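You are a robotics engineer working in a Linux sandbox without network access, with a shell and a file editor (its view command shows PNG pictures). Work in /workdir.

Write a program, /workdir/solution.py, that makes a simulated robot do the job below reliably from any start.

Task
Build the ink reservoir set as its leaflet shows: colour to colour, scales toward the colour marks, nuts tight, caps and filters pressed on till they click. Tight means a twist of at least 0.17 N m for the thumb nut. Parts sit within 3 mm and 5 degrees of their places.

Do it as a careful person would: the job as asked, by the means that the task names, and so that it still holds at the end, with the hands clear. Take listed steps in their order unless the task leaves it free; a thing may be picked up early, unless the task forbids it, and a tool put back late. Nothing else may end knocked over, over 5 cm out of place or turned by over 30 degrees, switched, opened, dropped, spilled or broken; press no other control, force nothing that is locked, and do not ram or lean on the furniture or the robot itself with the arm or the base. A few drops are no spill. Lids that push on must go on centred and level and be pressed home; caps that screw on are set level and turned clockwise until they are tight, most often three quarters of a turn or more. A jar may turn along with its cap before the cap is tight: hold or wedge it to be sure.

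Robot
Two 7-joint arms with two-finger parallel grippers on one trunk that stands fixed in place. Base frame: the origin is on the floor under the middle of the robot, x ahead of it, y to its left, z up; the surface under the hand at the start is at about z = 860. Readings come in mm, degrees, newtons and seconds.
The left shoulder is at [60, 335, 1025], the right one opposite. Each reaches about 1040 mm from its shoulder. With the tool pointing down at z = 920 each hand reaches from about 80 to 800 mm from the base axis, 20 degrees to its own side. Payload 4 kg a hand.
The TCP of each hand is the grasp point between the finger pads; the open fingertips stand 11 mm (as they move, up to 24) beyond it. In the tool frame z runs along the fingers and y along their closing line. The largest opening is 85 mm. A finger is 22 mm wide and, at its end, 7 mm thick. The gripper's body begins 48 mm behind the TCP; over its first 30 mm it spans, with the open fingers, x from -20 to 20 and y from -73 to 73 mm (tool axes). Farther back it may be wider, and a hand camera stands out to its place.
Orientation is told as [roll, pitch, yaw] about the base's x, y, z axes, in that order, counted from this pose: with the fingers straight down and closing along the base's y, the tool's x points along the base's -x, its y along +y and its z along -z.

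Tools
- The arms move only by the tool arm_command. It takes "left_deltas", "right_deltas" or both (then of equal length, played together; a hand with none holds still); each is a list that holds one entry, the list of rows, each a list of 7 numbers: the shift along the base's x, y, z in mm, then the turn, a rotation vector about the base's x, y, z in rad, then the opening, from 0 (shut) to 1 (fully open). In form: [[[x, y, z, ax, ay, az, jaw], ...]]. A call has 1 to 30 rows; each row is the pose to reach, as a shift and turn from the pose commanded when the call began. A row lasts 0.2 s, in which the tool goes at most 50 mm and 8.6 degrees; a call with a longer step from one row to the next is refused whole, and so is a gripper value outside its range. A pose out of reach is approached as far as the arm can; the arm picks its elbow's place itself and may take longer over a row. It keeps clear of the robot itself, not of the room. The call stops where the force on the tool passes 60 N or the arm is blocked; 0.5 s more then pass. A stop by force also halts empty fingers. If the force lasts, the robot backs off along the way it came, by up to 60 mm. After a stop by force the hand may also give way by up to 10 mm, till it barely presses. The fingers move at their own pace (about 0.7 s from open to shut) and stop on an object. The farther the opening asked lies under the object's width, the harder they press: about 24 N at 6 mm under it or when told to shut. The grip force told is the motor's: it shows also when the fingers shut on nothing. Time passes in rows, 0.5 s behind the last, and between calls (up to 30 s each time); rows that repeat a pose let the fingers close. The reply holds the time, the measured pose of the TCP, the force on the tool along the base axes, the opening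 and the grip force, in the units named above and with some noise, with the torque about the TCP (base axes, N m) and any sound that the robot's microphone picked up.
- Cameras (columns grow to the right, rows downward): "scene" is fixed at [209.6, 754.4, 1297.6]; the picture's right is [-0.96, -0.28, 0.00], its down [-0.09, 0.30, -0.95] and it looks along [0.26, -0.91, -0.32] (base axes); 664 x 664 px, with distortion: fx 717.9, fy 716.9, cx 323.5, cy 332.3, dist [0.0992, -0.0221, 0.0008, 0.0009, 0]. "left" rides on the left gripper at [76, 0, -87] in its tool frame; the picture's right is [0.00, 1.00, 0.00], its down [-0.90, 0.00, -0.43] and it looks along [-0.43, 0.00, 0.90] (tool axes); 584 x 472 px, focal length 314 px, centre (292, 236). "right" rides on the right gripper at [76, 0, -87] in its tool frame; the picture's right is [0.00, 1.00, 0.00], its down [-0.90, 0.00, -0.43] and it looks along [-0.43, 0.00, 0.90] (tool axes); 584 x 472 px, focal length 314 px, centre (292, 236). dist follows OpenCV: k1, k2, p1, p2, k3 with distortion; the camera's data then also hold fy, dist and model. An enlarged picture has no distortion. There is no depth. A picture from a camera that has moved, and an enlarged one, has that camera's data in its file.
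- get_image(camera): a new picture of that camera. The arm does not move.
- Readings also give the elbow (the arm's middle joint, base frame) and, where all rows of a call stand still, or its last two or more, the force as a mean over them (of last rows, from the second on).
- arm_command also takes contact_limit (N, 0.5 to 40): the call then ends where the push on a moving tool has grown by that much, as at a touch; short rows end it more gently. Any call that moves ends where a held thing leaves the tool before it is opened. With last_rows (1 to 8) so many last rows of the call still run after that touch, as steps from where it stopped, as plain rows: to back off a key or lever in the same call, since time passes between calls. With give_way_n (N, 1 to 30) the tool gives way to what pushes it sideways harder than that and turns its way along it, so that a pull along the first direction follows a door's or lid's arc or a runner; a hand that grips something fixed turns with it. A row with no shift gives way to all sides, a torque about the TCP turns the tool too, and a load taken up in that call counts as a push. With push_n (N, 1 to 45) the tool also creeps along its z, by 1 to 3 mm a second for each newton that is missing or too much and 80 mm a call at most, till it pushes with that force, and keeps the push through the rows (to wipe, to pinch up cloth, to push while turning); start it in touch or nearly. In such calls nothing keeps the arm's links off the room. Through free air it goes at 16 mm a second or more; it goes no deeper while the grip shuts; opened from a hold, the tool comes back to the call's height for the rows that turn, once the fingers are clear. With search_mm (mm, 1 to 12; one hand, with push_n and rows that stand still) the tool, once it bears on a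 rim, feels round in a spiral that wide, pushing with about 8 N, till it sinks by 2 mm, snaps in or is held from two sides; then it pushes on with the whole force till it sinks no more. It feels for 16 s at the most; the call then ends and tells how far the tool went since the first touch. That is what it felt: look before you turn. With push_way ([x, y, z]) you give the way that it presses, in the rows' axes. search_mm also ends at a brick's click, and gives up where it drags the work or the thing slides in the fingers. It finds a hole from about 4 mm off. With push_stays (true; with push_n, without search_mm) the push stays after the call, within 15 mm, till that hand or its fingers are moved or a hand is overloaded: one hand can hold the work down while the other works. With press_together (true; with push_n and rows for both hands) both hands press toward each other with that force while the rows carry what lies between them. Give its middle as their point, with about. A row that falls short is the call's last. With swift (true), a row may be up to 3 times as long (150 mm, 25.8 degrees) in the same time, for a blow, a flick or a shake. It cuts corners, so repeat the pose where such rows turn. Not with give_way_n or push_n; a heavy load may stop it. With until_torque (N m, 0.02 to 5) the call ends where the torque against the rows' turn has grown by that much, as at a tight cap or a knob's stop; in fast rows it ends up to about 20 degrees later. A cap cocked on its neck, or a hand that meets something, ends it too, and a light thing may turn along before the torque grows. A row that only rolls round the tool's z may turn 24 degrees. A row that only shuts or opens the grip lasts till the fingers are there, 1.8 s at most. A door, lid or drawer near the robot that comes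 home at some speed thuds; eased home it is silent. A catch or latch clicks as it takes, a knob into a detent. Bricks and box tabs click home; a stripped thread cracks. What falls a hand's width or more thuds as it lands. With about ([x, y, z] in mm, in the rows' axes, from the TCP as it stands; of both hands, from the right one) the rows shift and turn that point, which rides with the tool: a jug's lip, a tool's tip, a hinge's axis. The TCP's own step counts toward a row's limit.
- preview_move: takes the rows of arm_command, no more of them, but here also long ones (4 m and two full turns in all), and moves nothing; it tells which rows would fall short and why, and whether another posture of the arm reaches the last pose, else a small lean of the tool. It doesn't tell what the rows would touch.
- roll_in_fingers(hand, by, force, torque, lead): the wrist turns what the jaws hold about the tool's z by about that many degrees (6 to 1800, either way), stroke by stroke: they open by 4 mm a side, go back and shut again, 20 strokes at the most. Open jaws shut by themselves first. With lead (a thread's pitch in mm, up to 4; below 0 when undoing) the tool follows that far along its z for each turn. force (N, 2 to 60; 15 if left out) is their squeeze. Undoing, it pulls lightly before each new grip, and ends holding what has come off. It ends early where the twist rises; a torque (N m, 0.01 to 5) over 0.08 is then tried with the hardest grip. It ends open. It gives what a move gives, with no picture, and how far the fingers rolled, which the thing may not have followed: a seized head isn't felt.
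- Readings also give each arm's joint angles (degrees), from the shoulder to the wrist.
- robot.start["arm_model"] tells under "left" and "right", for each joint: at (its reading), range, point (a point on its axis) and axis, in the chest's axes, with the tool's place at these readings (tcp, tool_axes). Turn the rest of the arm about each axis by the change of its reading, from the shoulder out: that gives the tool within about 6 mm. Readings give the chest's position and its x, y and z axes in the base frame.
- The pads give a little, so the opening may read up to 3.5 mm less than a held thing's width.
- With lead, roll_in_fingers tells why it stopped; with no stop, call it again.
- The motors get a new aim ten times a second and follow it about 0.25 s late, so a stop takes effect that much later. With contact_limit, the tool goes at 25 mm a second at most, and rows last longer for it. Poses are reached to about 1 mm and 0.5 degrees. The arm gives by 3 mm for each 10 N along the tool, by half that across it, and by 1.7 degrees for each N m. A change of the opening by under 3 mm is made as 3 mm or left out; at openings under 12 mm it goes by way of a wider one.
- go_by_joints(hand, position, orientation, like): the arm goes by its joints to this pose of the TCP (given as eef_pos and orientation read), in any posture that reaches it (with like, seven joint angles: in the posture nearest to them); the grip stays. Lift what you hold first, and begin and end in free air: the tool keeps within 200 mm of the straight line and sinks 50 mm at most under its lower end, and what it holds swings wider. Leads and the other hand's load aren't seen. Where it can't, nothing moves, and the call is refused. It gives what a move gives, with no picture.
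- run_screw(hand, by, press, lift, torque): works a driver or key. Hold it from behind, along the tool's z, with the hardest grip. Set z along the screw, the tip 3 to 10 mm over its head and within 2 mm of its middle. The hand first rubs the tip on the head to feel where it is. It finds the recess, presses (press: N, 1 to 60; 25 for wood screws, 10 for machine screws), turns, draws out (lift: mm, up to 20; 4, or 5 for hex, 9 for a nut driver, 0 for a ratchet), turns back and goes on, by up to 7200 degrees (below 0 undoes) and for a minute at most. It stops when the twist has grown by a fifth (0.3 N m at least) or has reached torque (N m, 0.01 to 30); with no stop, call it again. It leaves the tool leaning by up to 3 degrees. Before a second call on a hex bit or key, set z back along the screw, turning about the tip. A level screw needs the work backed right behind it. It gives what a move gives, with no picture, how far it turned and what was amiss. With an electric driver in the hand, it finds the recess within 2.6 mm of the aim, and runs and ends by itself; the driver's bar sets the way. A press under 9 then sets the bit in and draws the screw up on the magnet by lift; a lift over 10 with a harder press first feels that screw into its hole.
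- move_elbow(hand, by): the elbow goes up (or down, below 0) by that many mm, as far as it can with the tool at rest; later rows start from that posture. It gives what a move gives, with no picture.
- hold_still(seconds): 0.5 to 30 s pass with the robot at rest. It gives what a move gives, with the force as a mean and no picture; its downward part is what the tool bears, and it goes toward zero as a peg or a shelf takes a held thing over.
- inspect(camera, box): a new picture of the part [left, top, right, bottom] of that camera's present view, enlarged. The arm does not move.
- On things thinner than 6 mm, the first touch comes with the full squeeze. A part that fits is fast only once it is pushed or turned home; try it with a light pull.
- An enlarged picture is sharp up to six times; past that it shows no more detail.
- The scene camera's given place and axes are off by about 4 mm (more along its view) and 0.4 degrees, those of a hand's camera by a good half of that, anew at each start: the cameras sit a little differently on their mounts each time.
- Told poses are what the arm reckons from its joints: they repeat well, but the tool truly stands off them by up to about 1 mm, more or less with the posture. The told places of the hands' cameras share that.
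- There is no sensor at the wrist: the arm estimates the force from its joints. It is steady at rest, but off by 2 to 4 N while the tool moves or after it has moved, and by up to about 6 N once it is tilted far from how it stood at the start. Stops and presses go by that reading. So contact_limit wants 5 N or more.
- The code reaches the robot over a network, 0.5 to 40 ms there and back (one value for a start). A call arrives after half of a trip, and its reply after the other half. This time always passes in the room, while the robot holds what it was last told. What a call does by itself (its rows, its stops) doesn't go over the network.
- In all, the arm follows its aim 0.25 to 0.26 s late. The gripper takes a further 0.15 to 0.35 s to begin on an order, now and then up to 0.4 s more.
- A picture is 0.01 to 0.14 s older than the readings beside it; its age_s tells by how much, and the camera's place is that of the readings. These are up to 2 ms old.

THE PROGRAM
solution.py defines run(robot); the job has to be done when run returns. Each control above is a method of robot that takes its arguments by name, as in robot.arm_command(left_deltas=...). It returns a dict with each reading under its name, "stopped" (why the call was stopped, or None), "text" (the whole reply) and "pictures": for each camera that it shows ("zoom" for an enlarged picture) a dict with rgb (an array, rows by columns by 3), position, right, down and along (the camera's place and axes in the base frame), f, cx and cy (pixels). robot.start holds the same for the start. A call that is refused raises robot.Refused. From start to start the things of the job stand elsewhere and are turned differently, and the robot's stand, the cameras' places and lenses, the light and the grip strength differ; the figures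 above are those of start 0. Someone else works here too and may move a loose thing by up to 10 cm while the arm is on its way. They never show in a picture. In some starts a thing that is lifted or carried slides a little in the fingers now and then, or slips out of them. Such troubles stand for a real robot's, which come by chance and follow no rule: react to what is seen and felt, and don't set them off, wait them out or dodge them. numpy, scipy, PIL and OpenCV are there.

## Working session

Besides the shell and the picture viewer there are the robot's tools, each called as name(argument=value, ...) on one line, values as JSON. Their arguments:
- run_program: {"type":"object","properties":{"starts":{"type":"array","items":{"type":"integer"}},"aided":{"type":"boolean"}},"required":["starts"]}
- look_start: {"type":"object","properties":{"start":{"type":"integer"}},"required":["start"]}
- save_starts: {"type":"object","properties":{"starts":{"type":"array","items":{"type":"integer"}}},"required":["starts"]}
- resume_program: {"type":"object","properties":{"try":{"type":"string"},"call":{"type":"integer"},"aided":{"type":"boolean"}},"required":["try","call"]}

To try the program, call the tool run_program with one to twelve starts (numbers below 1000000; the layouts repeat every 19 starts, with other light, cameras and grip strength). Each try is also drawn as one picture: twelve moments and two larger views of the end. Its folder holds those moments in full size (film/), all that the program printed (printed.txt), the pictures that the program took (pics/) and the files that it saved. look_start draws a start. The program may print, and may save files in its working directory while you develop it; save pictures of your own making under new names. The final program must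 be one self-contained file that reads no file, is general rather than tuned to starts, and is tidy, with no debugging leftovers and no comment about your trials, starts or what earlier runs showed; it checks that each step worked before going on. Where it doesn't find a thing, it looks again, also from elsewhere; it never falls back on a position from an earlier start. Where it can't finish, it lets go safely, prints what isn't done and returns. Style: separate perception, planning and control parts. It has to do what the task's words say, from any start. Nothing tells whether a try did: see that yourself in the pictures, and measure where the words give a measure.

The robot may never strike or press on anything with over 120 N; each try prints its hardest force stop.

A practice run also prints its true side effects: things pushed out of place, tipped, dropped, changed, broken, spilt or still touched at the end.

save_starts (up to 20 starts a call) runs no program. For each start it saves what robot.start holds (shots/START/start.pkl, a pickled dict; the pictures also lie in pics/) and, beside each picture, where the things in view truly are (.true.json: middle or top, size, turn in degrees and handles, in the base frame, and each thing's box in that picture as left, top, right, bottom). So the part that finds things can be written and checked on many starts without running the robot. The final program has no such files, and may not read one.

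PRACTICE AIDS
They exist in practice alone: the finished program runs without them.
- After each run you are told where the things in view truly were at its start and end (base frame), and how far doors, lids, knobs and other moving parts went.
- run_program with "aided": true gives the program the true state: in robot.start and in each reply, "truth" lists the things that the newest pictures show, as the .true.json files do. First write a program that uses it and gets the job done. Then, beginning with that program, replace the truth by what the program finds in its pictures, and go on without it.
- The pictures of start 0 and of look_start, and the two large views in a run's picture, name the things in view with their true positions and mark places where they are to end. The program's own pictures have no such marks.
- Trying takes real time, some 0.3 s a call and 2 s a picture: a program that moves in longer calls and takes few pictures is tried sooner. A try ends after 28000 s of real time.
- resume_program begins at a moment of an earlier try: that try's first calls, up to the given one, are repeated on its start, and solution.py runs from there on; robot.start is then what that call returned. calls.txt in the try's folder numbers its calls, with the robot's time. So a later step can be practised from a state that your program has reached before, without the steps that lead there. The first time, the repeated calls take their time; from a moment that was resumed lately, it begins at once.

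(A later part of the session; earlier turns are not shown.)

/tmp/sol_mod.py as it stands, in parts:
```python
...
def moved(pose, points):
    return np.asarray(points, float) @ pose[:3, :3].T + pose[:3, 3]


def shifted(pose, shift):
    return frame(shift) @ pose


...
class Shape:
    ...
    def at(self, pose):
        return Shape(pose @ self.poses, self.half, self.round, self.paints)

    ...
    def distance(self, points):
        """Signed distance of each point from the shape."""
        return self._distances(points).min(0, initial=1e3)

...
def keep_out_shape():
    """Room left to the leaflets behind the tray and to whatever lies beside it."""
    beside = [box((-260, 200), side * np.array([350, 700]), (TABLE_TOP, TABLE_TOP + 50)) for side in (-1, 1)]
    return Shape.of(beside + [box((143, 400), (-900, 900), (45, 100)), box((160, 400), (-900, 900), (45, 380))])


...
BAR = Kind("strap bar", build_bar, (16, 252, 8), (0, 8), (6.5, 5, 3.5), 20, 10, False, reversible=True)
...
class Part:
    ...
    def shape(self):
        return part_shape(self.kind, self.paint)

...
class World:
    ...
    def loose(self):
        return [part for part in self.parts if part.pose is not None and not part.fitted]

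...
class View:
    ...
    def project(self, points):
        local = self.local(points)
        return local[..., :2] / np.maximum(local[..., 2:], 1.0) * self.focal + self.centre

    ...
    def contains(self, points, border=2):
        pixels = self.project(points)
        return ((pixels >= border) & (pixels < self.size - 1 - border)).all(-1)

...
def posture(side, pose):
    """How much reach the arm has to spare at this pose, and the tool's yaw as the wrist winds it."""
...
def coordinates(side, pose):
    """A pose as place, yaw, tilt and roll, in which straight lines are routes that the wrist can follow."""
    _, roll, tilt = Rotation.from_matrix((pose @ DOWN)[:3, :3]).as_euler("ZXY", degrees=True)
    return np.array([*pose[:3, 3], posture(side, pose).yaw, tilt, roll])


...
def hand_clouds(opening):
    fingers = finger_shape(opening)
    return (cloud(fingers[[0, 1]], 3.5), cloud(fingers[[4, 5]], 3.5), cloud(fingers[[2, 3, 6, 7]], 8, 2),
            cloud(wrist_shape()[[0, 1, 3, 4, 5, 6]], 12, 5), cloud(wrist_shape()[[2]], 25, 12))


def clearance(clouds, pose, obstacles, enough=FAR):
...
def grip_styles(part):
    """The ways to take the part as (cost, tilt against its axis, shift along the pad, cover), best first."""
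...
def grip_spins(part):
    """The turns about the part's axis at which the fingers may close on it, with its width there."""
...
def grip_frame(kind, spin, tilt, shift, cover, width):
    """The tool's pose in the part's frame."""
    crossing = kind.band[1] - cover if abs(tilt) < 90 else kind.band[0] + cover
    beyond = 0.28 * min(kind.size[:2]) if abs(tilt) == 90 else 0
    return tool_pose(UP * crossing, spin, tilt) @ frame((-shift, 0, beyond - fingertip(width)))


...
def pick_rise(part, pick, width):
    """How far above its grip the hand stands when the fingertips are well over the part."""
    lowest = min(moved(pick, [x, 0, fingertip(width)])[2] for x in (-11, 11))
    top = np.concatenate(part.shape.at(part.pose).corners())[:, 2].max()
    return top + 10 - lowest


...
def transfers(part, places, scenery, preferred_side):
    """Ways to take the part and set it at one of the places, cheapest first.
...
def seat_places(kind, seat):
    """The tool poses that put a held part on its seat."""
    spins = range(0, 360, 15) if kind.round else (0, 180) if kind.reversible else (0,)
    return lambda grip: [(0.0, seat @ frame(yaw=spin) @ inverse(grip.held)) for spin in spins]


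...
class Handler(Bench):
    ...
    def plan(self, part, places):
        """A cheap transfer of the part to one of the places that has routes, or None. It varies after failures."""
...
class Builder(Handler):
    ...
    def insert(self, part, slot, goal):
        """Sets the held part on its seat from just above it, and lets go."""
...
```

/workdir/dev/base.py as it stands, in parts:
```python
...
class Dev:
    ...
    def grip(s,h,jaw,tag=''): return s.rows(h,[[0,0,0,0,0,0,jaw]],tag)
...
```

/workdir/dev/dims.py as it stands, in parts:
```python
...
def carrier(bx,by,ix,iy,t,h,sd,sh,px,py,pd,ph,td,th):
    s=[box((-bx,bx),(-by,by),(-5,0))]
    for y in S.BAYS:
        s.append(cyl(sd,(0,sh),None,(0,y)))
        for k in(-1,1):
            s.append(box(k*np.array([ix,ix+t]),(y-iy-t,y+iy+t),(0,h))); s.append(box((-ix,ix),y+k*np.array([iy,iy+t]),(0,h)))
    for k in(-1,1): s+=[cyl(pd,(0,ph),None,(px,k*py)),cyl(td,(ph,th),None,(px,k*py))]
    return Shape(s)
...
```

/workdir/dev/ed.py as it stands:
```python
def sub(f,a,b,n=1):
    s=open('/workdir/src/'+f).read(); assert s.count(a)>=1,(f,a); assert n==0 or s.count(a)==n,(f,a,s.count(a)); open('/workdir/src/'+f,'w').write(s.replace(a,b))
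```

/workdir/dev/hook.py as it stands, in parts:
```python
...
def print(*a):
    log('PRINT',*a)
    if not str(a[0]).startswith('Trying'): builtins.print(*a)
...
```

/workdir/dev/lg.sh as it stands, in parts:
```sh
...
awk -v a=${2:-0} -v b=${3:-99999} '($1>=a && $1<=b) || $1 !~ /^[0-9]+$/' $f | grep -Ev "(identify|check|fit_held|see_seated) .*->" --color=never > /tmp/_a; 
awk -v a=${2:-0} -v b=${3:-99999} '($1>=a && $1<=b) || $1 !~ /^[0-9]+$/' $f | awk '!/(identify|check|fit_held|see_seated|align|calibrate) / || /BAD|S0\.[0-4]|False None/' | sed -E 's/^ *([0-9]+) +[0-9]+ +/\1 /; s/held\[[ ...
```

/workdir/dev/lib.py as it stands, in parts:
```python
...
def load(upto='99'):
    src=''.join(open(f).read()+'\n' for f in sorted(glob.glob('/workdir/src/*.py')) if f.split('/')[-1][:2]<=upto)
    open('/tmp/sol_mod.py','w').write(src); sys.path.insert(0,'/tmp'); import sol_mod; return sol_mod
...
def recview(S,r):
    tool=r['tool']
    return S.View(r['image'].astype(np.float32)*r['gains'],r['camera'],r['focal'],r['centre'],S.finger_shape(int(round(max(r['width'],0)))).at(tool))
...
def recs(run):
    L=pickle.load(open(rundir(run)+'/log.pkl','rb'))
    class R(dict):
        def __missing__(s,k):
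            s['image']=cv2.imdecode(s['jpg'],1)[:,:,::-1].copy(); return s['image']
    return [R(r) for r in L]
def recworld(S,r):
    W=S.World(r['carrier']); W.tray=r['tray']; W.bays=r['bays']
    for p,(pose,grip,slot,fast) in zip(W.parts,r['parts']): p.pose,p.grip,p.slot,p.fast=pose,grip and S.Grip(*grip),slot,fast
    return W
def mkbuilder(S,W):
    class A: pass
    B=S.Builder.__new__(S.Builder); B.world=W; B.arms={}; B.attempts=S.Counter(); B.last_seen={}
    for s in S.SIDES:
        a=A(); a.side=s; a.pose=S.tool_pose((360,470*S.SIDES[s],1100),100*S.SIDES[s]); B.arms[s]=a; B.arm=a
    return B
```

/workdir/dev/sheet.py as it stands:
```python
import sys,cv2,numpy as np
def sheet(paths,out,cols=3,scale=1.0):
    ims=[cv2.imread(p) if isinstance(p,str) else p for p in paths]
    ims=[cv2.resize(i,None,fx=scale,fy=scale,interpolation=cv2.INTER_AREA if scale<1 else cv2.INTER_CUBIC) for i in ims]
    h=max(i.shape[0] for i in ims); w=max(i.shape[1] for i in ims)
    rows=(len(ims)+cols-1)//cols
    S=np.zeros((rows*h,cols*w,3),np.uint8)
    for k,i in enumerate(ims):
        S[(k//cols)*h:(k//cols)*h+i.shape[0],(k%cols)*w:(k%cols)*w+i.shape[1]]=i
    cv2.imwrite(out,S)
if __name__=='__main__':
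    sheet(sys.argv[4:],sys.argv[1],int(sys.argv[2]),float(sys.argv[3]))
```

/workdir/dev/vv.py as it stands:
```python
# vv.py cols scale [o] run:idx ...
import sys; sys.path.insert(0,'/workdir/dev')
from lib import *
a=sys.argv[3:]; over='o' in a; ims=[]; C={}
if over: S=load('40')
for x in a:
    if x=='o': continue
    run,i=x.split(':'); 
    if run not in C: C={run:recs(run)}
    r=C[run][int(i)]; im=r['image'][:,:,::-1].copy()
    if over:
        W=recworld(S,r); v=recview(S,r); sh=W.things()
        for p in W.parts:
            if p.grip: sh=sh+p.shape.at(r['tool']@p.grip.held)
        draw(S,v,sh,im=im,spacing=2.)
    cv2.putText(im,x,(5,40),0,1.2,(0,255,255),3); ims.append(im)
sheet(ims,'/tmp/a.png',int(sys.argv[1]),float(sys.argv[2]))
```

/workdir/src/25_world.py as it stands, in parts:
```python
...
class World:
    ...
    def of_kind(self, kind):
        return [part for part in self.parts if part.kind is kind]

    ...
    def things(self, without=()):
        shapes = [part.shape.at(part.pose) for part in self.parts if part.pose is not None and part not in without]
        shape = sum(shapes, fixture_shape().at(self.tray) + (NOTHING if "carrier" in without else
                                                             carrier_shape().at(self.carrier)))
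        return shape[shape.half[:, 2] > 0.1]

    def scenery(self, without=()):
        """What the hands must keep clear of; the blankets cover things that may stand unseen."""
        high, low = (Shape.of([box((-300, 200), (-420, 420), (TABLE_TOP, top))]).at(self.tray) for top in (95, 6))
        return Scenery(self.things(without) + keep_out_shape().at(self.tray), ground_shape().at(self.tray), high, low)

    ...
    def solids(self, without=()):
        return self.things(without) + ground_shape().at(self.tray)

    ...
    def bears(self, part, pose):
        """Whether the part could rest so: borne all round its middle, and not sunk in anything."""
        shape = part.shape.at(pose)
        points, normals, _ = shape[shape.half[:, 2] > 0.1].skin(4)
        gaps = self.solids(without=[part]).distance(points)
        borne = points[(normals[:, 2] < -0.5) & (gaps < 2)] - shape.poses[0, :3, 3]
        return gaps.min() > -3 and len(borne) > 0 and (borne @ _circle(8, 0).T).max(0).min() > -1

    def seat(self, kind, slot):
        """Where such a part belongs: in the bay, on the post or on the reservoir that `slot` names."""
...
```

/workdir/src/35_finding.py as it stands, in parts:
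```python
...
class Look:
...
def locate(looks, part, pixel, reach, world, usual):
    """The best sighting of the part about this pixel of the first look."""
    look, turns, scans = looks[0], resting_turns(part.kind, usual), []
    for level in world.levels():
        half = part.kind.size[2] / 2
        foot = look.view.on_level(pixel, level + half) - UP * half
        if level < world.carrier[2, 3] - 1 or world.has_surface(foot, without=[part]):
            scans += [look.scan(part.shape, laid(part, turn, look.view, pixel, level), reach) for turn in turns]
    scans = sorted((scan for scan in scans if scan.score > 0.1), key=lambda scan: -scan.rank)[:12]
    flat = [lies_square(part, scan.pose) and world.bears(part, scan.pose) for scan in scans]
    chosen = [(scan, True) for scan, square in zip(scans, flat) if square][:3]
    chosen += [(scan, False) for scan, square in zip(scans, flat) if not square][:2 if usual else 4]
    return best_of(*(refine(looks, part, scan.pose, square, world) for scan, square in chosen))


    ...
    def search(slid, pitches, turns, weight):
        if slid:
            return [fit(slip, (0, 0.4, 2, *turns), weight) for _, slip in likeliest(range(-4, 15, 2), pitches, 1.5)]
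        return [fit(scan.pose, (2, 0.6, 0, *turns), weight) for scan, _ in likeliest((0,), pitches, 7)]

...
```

```bash
cd /workdir; python3 - <<'E'
import sys; sys.path.insert(0,'dev')
from ed import sub
sub('35_finding.py','if level < world.carrier[2, 3] - 1 or world.has_surface','if level < world.carrier[2, 3] - 1 or part.kind is BAR or world.has_surface')
sub('25_world.py','''        gaps = self.solids(without=[part]).distance(points)
        borne = points[(normals[:, 2] < -0.5) & (gaps < 2)] - shape.poses[0, :3, 3]
        return gaps.min() > -3 and''','''        gaps = self.solids(without=[part]).distance(points - 2 * normals) - 2
        borne = points[(normals[:, 2] < -0.5) & (gaps < 2)] - shape.poses[0, :3, 3]
        return gaps.min() > -3.3 and''')
E
cat > /tmp/t.py <<'E'
import sys,time; sys.path.insert(0,'/workdir/dev')
from lib import *
S=load(); np.set_printoptions(precision=1,suppress=True)
for run in '28.6 28.11 28.12 28.15 28.16 28.17'.split():
    L=recs(run); r=[r for r in L if r['stack']==['survey']][0]; W=recworld(S,r); B=mkbuilder(S,W); p=W.of_kind(S.BAR)[0]
    ok=B.search(p,recview(S,r),[r['args'][0]],32,True); print(run,ok,p.middle,W.bears(p,S.shifted(p.pose,[0,0,-8])),[t['centre'] for t in r['truth'] if t['name']=='strap bar'])
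    if run=='28.16': bar=p.pose
L=recs('28.16'); W=recworld(S,L[153]); B=mkbuilder(S,W); p=W.of_kind(S.BAR)[0]; p.pose=bar
places=S.seat_places(S.BAR,W.seat(S.BAR,0)); sc=W.scenery(without=[p])
for t in S.islice(S.transfers(p,places,sc,'right'),6): print(t.cost,t.grip.side,S.coordinates(t.grip.side,t.pick),S.coordinates(t.grip.side,t.place))
print(B.plan(p,places))
for side in S.SIDES:
  for tilt in (0,10,18,-10,-18,26):
    for spin in (0,90,180,270):
        w=16
        if spin in(0,180): continue
        pose=W.seat(S.BAR,0)@S.grip_frame(S.BAR,spin,tilt,0,6.5,w)
        print(side,tilt,spin,[round(S.posture(side,S.shifted(pose,S.UP*l)).spare) for l in (0,29)],np.array([[S.clearance([c],pose,o,20) for c in S.hand_clouds(24)] for o in (W.things(without=[p]),S.keep_out_shape().at(W.tray))]).ravel())
E
python3 /tmp/t.py
```

```text
28.6 True [461.  -49.7 878.1] False [[461.0, -50.0, 878.0]]
28.11 True [462.5 -47.2 875. ] False [[461.0, -50.0, 878.0]]
28.12 True [ 510.  -148.5  877.9] False [[511.0, -150.0, 878.0]]
28.15 True [459.6 -48.6 878. ] False [[461.0, -50.0, 878.0]]
28.16 True [562.  -99.2 878.3] False [[561.0, -100.0, 878.0]]
28.17 True [460.5 -49.9 878.1] False [[461.0, -50.0, 878.0]]
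None
left 0 90 [-94, -103] [ 1.6  1.6 19.1 20.  20.  20.  20.  20.  20.  20. ]
left 0 270 [-94, -103] [ 1.6  1.6 19.1 20.  20.  20.  20.  20.  20.  20. ]
left 10 90 [-63, -73] [ 0.3  0.3 15.5 20.  20.  20.  20.  20.  20.  20. ]
left 10 270 [-124, -133] [-0.3 -0.3 14.7 20.  20.  20.  20.  20.  20.  20. ]
left 18 90 [-39, -49] [-1.2 -1.2 12.2 20.  20.  20.  20.  20.  20.  20. ]
left 18 270 [-148, -156] [-1.8 -1.8 11.5 20.  20.  20.  20.  20.  20.  20. ]
left -10 90 [-124, -133] [-0.3 -0.3 14.7 20.  20.  20.  20.  20.  20.  20. ]
left -10 270 [-63, -73] [ 0.3  0.3 15.5 20.  20.  20.  20.  20.  20.  20. ]
left -18 90 [-148, -156] [-1.8 -1.8 11.5 20.  20.  20.  20.  20.  20.  20. ]
left -18 270 [-39, -49] [-1.2 -1.2 12.2 20.  20.  20.  20.  20.  20.  20. ]
left 26 90 [-16, -25] [-2.6 -2.6  8.6 20.  20.  20.  20.  20.  20.  20. ]
left 26 270 [-171, -178] [-3.2 -3.2  7.9 20.  20.  20.  20.  20.  20.  20. ]
right 0 90 [-9, -19] [ 1.6  1.6 19.1 20.  20.  20.  20.  20.  20.  20. ]
right 0 270 [-9, -19] [ 1.6  1.6 19.1 20.  20.  20.  20.  20.  20.  20. ]
right 10 90 [-28, -38] [ 0.3  0.3 15.5 20.  20.  20.  20.  20.  20.  20. ]
right 10 270 [10, -1] [-0.3 -0.3 14.7 20.  20.  20.  20.  20.  20.  20. ]
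right 18 90 [-43, -52] [-1.2 -1.2 12.2 20.  20.  20.  20.  20.  20.  20. ]
right 18 270 [23, 13] [-1.8 -1.8 11.5 20.  20.  20.  20.  20.  20.  20. ]
right -10 90 [10, -1] [-0.3 -0.3 14.7 20.  20.  20.  20.  20.  20.  20. ]
right -10 270 [-28, -38] [ 0.3  0.3 15.5 20.  20.  20.  20.  20.  20.  20. ]
right -18 90 [23, 13] [-1.8 -1.8 11.5 20.  20.  20.  20.  20.  20.  20. ]
right -18 270 [-43, -52] [-1.2 -1.2 12.2 20.  20.  20.  20.  20.  20.  20. ]
right 26 90 [-58, -67] [-2.6 -2.6  8.6 20.  20.  20.  20.  20.  20.  20. ]
right 26 270 [36, 26] [-3.2 -3.2  7.9 20.  20.  20.  20.  20.  20.  20. ]
```

```bash
cd /workdir; awk '$1>=870' runs/028_start17/log.txt | head -14 | sed -E 's/^ *([0-9]+) +[0-9]+ +/\1 /; s/\.0([],^ ])/\1/g; s/, /,/g' | cut -c1-150; for s in 12 15; do grep "check port seal" runs/028_start$s/log.txt | tail -3 | cut -c1-140; done; python3 dev/vv.py 4 0.6 o 28.12:-1 28.12:-3 28.15:-1 28.15:-3
```

```text
871 fit_held pink filler cap -> S0.89 [-3.7,-0.2,27.2]^10 err[0,1,-0.1] tilt0 w20.8 #232 
873 fit_held pink filler cap -> S0.82 [-3.9,0.1,28.2]^10 err[-0.4,0.8,-1.3] tilt1 w20.8 #233 
874 align pink filler cap pink -> [-0.8,-0.8,0]^0  
876 lower 970.5 10 -> 1.3 at[587.1,-74.9,971.8]^10.1 w20.8 F2 T-0.11 
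877 TXT heard: snap
877 push 17 2 -> None at[587.5,-74.3,969]^9.7 w20.8 F16.4 T-0.1 (4.2s)
882 see_seated pink filler cap -> S0.83 [586.5,-74.4,942.7]^0.1 err[-0.5,0.6,-0.4] tilt0 #235 
882 > advance filler cap [black,blue]
882 plan blue filler cap -> T7.8 right held[-2,-0,30.5]^18 pick[678,-279,890,-180,18,0] place[578,-23,973,-180,18,0]  (6.4s)
887 check blue filler cap -> True [686.4,-279.9,860.1]^0 n3 err[-0.6,1.1,-0.1] tilt0 #236 
890 lower 889.7 10 -> -0.2 at[679.3,-280.2,889.5]^17.9 w29.4 F0.2 T-0.04 
893 fit_held blue filler cap -> S0.79 [-2.8,-0.1,30.2]^18 err[-1.1,0.8,-0.2] tilt0 w20.8 #238 
893 PRINT Trying again: there is no way to carry the blue filler cap.
893 > put_down blue filler cap
 326  692      check port seal -> True [728.9, -445.6, 863.3]^20.3 n3 err[-0.4, 1.4, -0.0] tilt20 #133 
 331  707      check port seal -> True [728.9, -445.6, 863.3]^20.4 n3 err[-0.4, 1.4, -0.1] tilt20 #135 
 335  715      check port seal -> True [728.7, -445.6, 863.4]^20.3 n3 err[-0.6, 1.4, 0.0] tilt20 #137 
 322  572      check port seal -> True [678.4, -177.3, 863.7]^21.2 n3 err[-0.8, -0.4, 0.4] tilt21 #143 
 327  589      check port seal -> True [678.1, -177.1, 863.0]^20.5 n3 err[-1.2, -0.4, -0.3] tilt21 #146 
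 331  601      check port seal -> True [678.0, -177.2, 863.5]^20.9 n3 err[-1.3, -0.4, 0.2] tilt21 #148 
```

```bash
cd /workdir; python3 dev/vv.py 4 0.6 o 28.12:133 28.12:135 28.15:143 28.15:146; cat > /tmp/t.py <<'E'
import sys; sys.path.insert(0,'/workdir/dev')
from lib import *
S=load(); np.set_printoptions(precision=1,suppress=True,linewidth=200)
for run in ('28.12','28.15'):
    W=recworld(S,recs(run)[-1]); part=[p for p in W.loose() if p.kind is S.SEAL][0]
    print(run,'carrier',W.carrier[:3,3],'part',part.middle,part.pose[:3,2]*100,[ (str(p),p.middle) for p in W.loose() if p is not part and np.linalg.norm(p.middle-part.middle)<90])
    sc=W.scenery(without=[part]); res=[]; side='right'
    for c,tilt,shift,cover in S.grip_styles(part):
        for spin,width in S.grip_spins(part):
            pick=part.pose@S.grip_frame(part.kind,spin,tilt,shift,cover,width); rise=S.pick_rise(part,pick,width)
            spare=min(S.posture(side,S.shifted(pick,S.UP*l)).spare for l in (0,rise))
            if spare<-10: continue
            rooms=[[S.clearance([c],pick,o,20) for c in S.hand_clouds(27)] for o in (W.things(without=[part]),S.keep_out_shape().at(W.tray))]
            g=S.clearance(S.hand_clouds(18),pick,sc.ground,9)
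            res.append((min((spare-3)/3,np.min(rooms)-1.2,g-1.7),tilt,shift,cover,S.coordinates(side,pick)[3:].round(),round(spare),round(g,1),np.array(rooms).ravel()))
    for r in sorted(res,key=lambda r:-r[0])[:6]: print('  ',*r[1:])
E
python3 /tmp/t.py
```

```text
28.12 carrier [ 653.2 -148.6  871. ] part [ 730.4 -445.6  868.1] [34.7 -0.  93.8] []
   35 -3 4.8 [-180.   15.   -0.] 79 3.2 [ 2.2  2.3 20.  20.  20.  20.  20.   4.6  2.4 20. ]
   35 -3 5.8 [-180.   15.   -0.] 78 2.9 [ 1.9  2.  20.  20.  20.  20.  20.   4.6  2.7 20. ]
   35 -3 6.8 [-180.   15.   -0.] 78 2.4 [ 1.5  1.6 20.  20.  20.  20.  20.   4.6  3.1 20. ]
   35 -3 7.8 [-180.   15.   -0.] 78 1.6 [ 0.7  0.8 20.  20.  20.  20.  20.   4.6  3.4 20. ]
   35 -6 7.8 [-180.   15.   -0.] 79 4.3 [ 3.5  3.6 20.  20.  20.  20.  20.   4.6  0.5 20. ]
   35 -6 6.8 [-180.   15.   -0.] 79 5.2 [ 4.2  4.3 20.  20.  20.  20.  20.   4.6  0.2 20. ]
28.15 carrier [602.6 -50.  870.9] part [ 679.8 -177.4  868.2] [35.6 -2.7 93.4] []
   -18 3 6.8 [-1.  3.  1.] 3 0.8 [ 0.6  0.9 20.   9.5 20.  20.  20.  20.  -0.2  4.9]
   -18 3 7.8 [-1.  3.  1.] 3 0.2 [ 0.2  0.6 20.   8.6 20.  20.  20.  20.   0.2  5.3]
   -18 -6 4.8 [-1.  3.  1.] 3 2.5 [-0.4 -0.2 20.  11.7 20.  20.  20.  20.   8.2 13.2]
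   35 3 4.8 [-223.   19.   14.] 49 0.1 [ 7.3  0.5  9.9  2.1 20.  20.  20.  20.  -0.3 20. ]
   35 0 5.8 [-152.   17.  -12.] 74 0.1 [-0.5  4.2 11.8  4.  20.  20.  20.  20.   2.3 20. ]
   35 3 4.8 [-152.   17.  -12.] 73 0.1 [-0.5  2.2  9.9  2.2 20.  20.  20.  20.   4.5 20. ]
```

View /tmp/a.png

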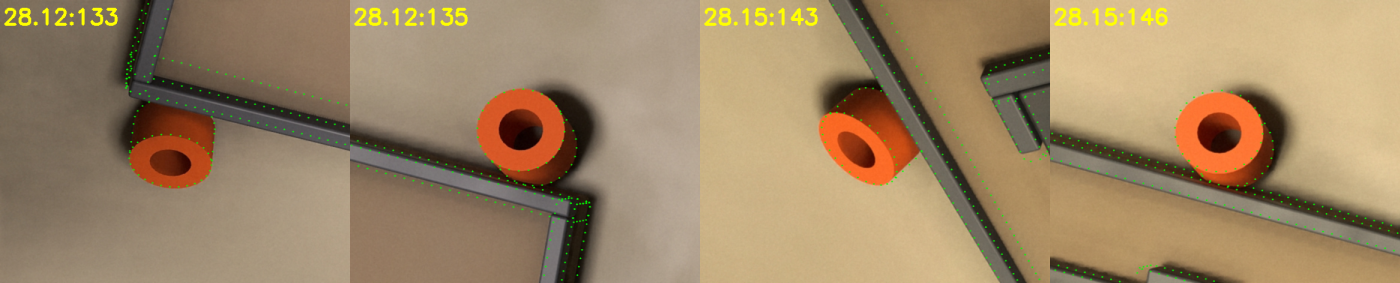

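```bash
cd /workdir; python3 - <<'E'
import json,glob,pickle,sys
sys.path.insert(0,'dev')
from lib import *
for run in ('28.15','28.12','28.16','25.4','25.13','28.6'):
    seen={}
    for r in recs(run):
        for t in r['truth'] or []:
            if not any(k in t['name'] for k in('seal','reservoir','cap','filter','nut','bar')) or 'leaflet' in t['name']: seen[t['name'],tuple(t['centre'])]=t
    print(run,r['carrier'][:3,3].round())
    for t in seen.values(): print('   ',t['name'],t['centre'],t.get('size'),t.get('tilt'))
E
ls runs/028_start15/film/; python3 -c "
import cv2
a=[cv2.imread(f) for f in ['/workdir/shots/15/pics/000_scene.png','/workdir/shots/12/pics/000_scene.png']]
import numpy as np
cv2.imwrite('/tmp/a.png',np.hstack(a))"
```

```text
28.15 [603. -50. 871.]
28.12 [ 653. -149.  871.]
28.16 [705. -99. 871.]
25.4 [603. -49. 871.]
25.13 [654. -99. 871.]
28.6 [604. -49. 871.]
00_0s.png
01_28s.png
02_58s.png
03_83s.png
04_111s.png
05_150s.png
06_196s.png
07_245s.png
08_314s.png
09_407s.png
10_514s.png
11_607s.png
```

View /tmp/a.png

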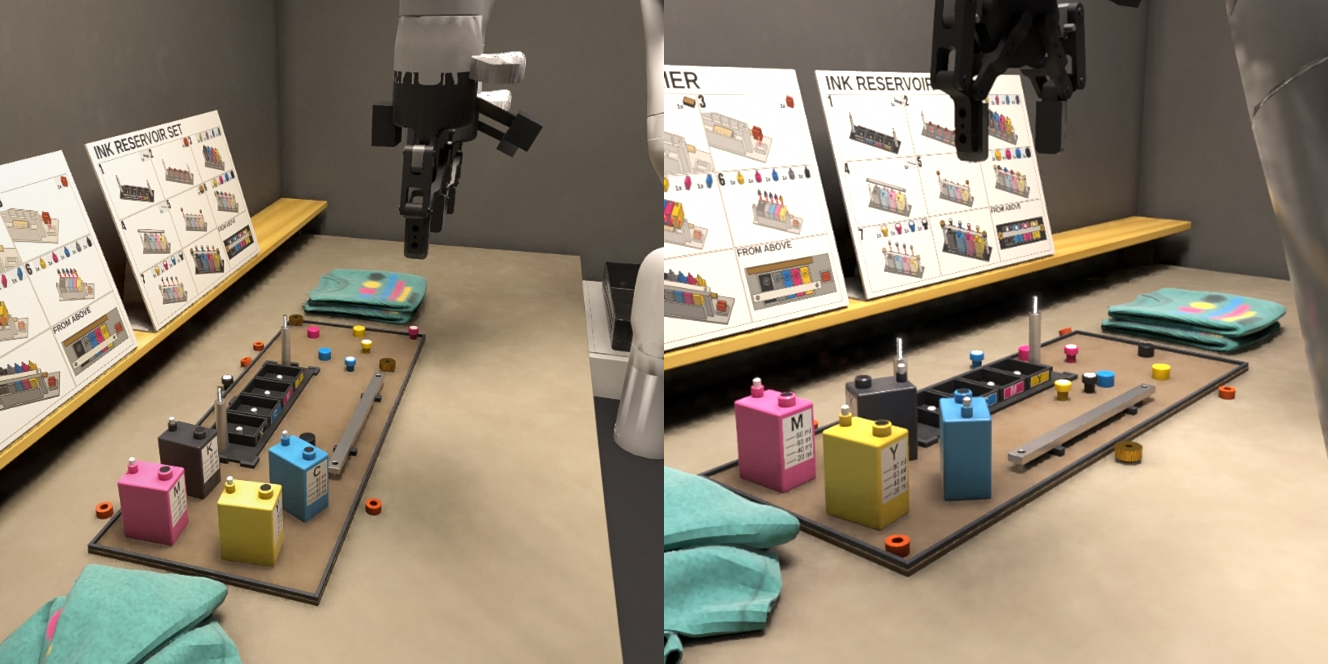

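```bash
cd /workdir; cat > /tmp/t.py <<'E'
import sys; sys.path.insert(0,'/workdir/dev')
from lib import *
S=load('40'); ims=[]
for run in ('28.15','28.12'):
    L=recs(run); c=[]
    for i,r in enumerate(L):
        if r['args'] or i<14: continue
        v=recview(S,r); pts=S.moved(r['tray'],[(175,y,80) for y in range(-400,400,20)]); c.append((v.contains(pts,20).sum(),i))
    used=[]
    for n,i in sorted(c)[::-1]:
        r=L[i]; e=r['camera'][:3,3]
        if any(np.linalg.norm((e-u)[[0,2]])<60 for u in used) or len(used)>=3: continue
        used.append(e); v=recview(S,r); im=r['image'][:,:,::-1].copy()
        for (x,z),col in (((143,45),(0,0,255)),((143,100),(0,255,0)),((160,100),(255,0,0)),((160,380),(255,0,255))):
            for u in v.project(S.moved(r['tray'],[(x,y,z) for y in range(-500,500,8)])): cv2.circle(im,tuple(np.round(u).astype(int)),1,col,-1)
        cv2.putText(im,'%s:%d'%(run,i),(5,30),0,.8,(0,255,255),2); ims.append(im); print(run,i,(e-r['tray'][:3,3]).round())
sheet(ims,'/tmp/a.png',3,.9)
E
python3 /tmp/t.py
```

```text
28.15 36 [-72.  24. 241.]
28.15 142 [ -3. -46. 183.]
28.15 30 [-232.  -23.  241.]
28.12 82 [-76. 189. 211.]
28.12 39 [-213.  166.  245.]
28.12 72 [  -0. -319.  204.]
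```

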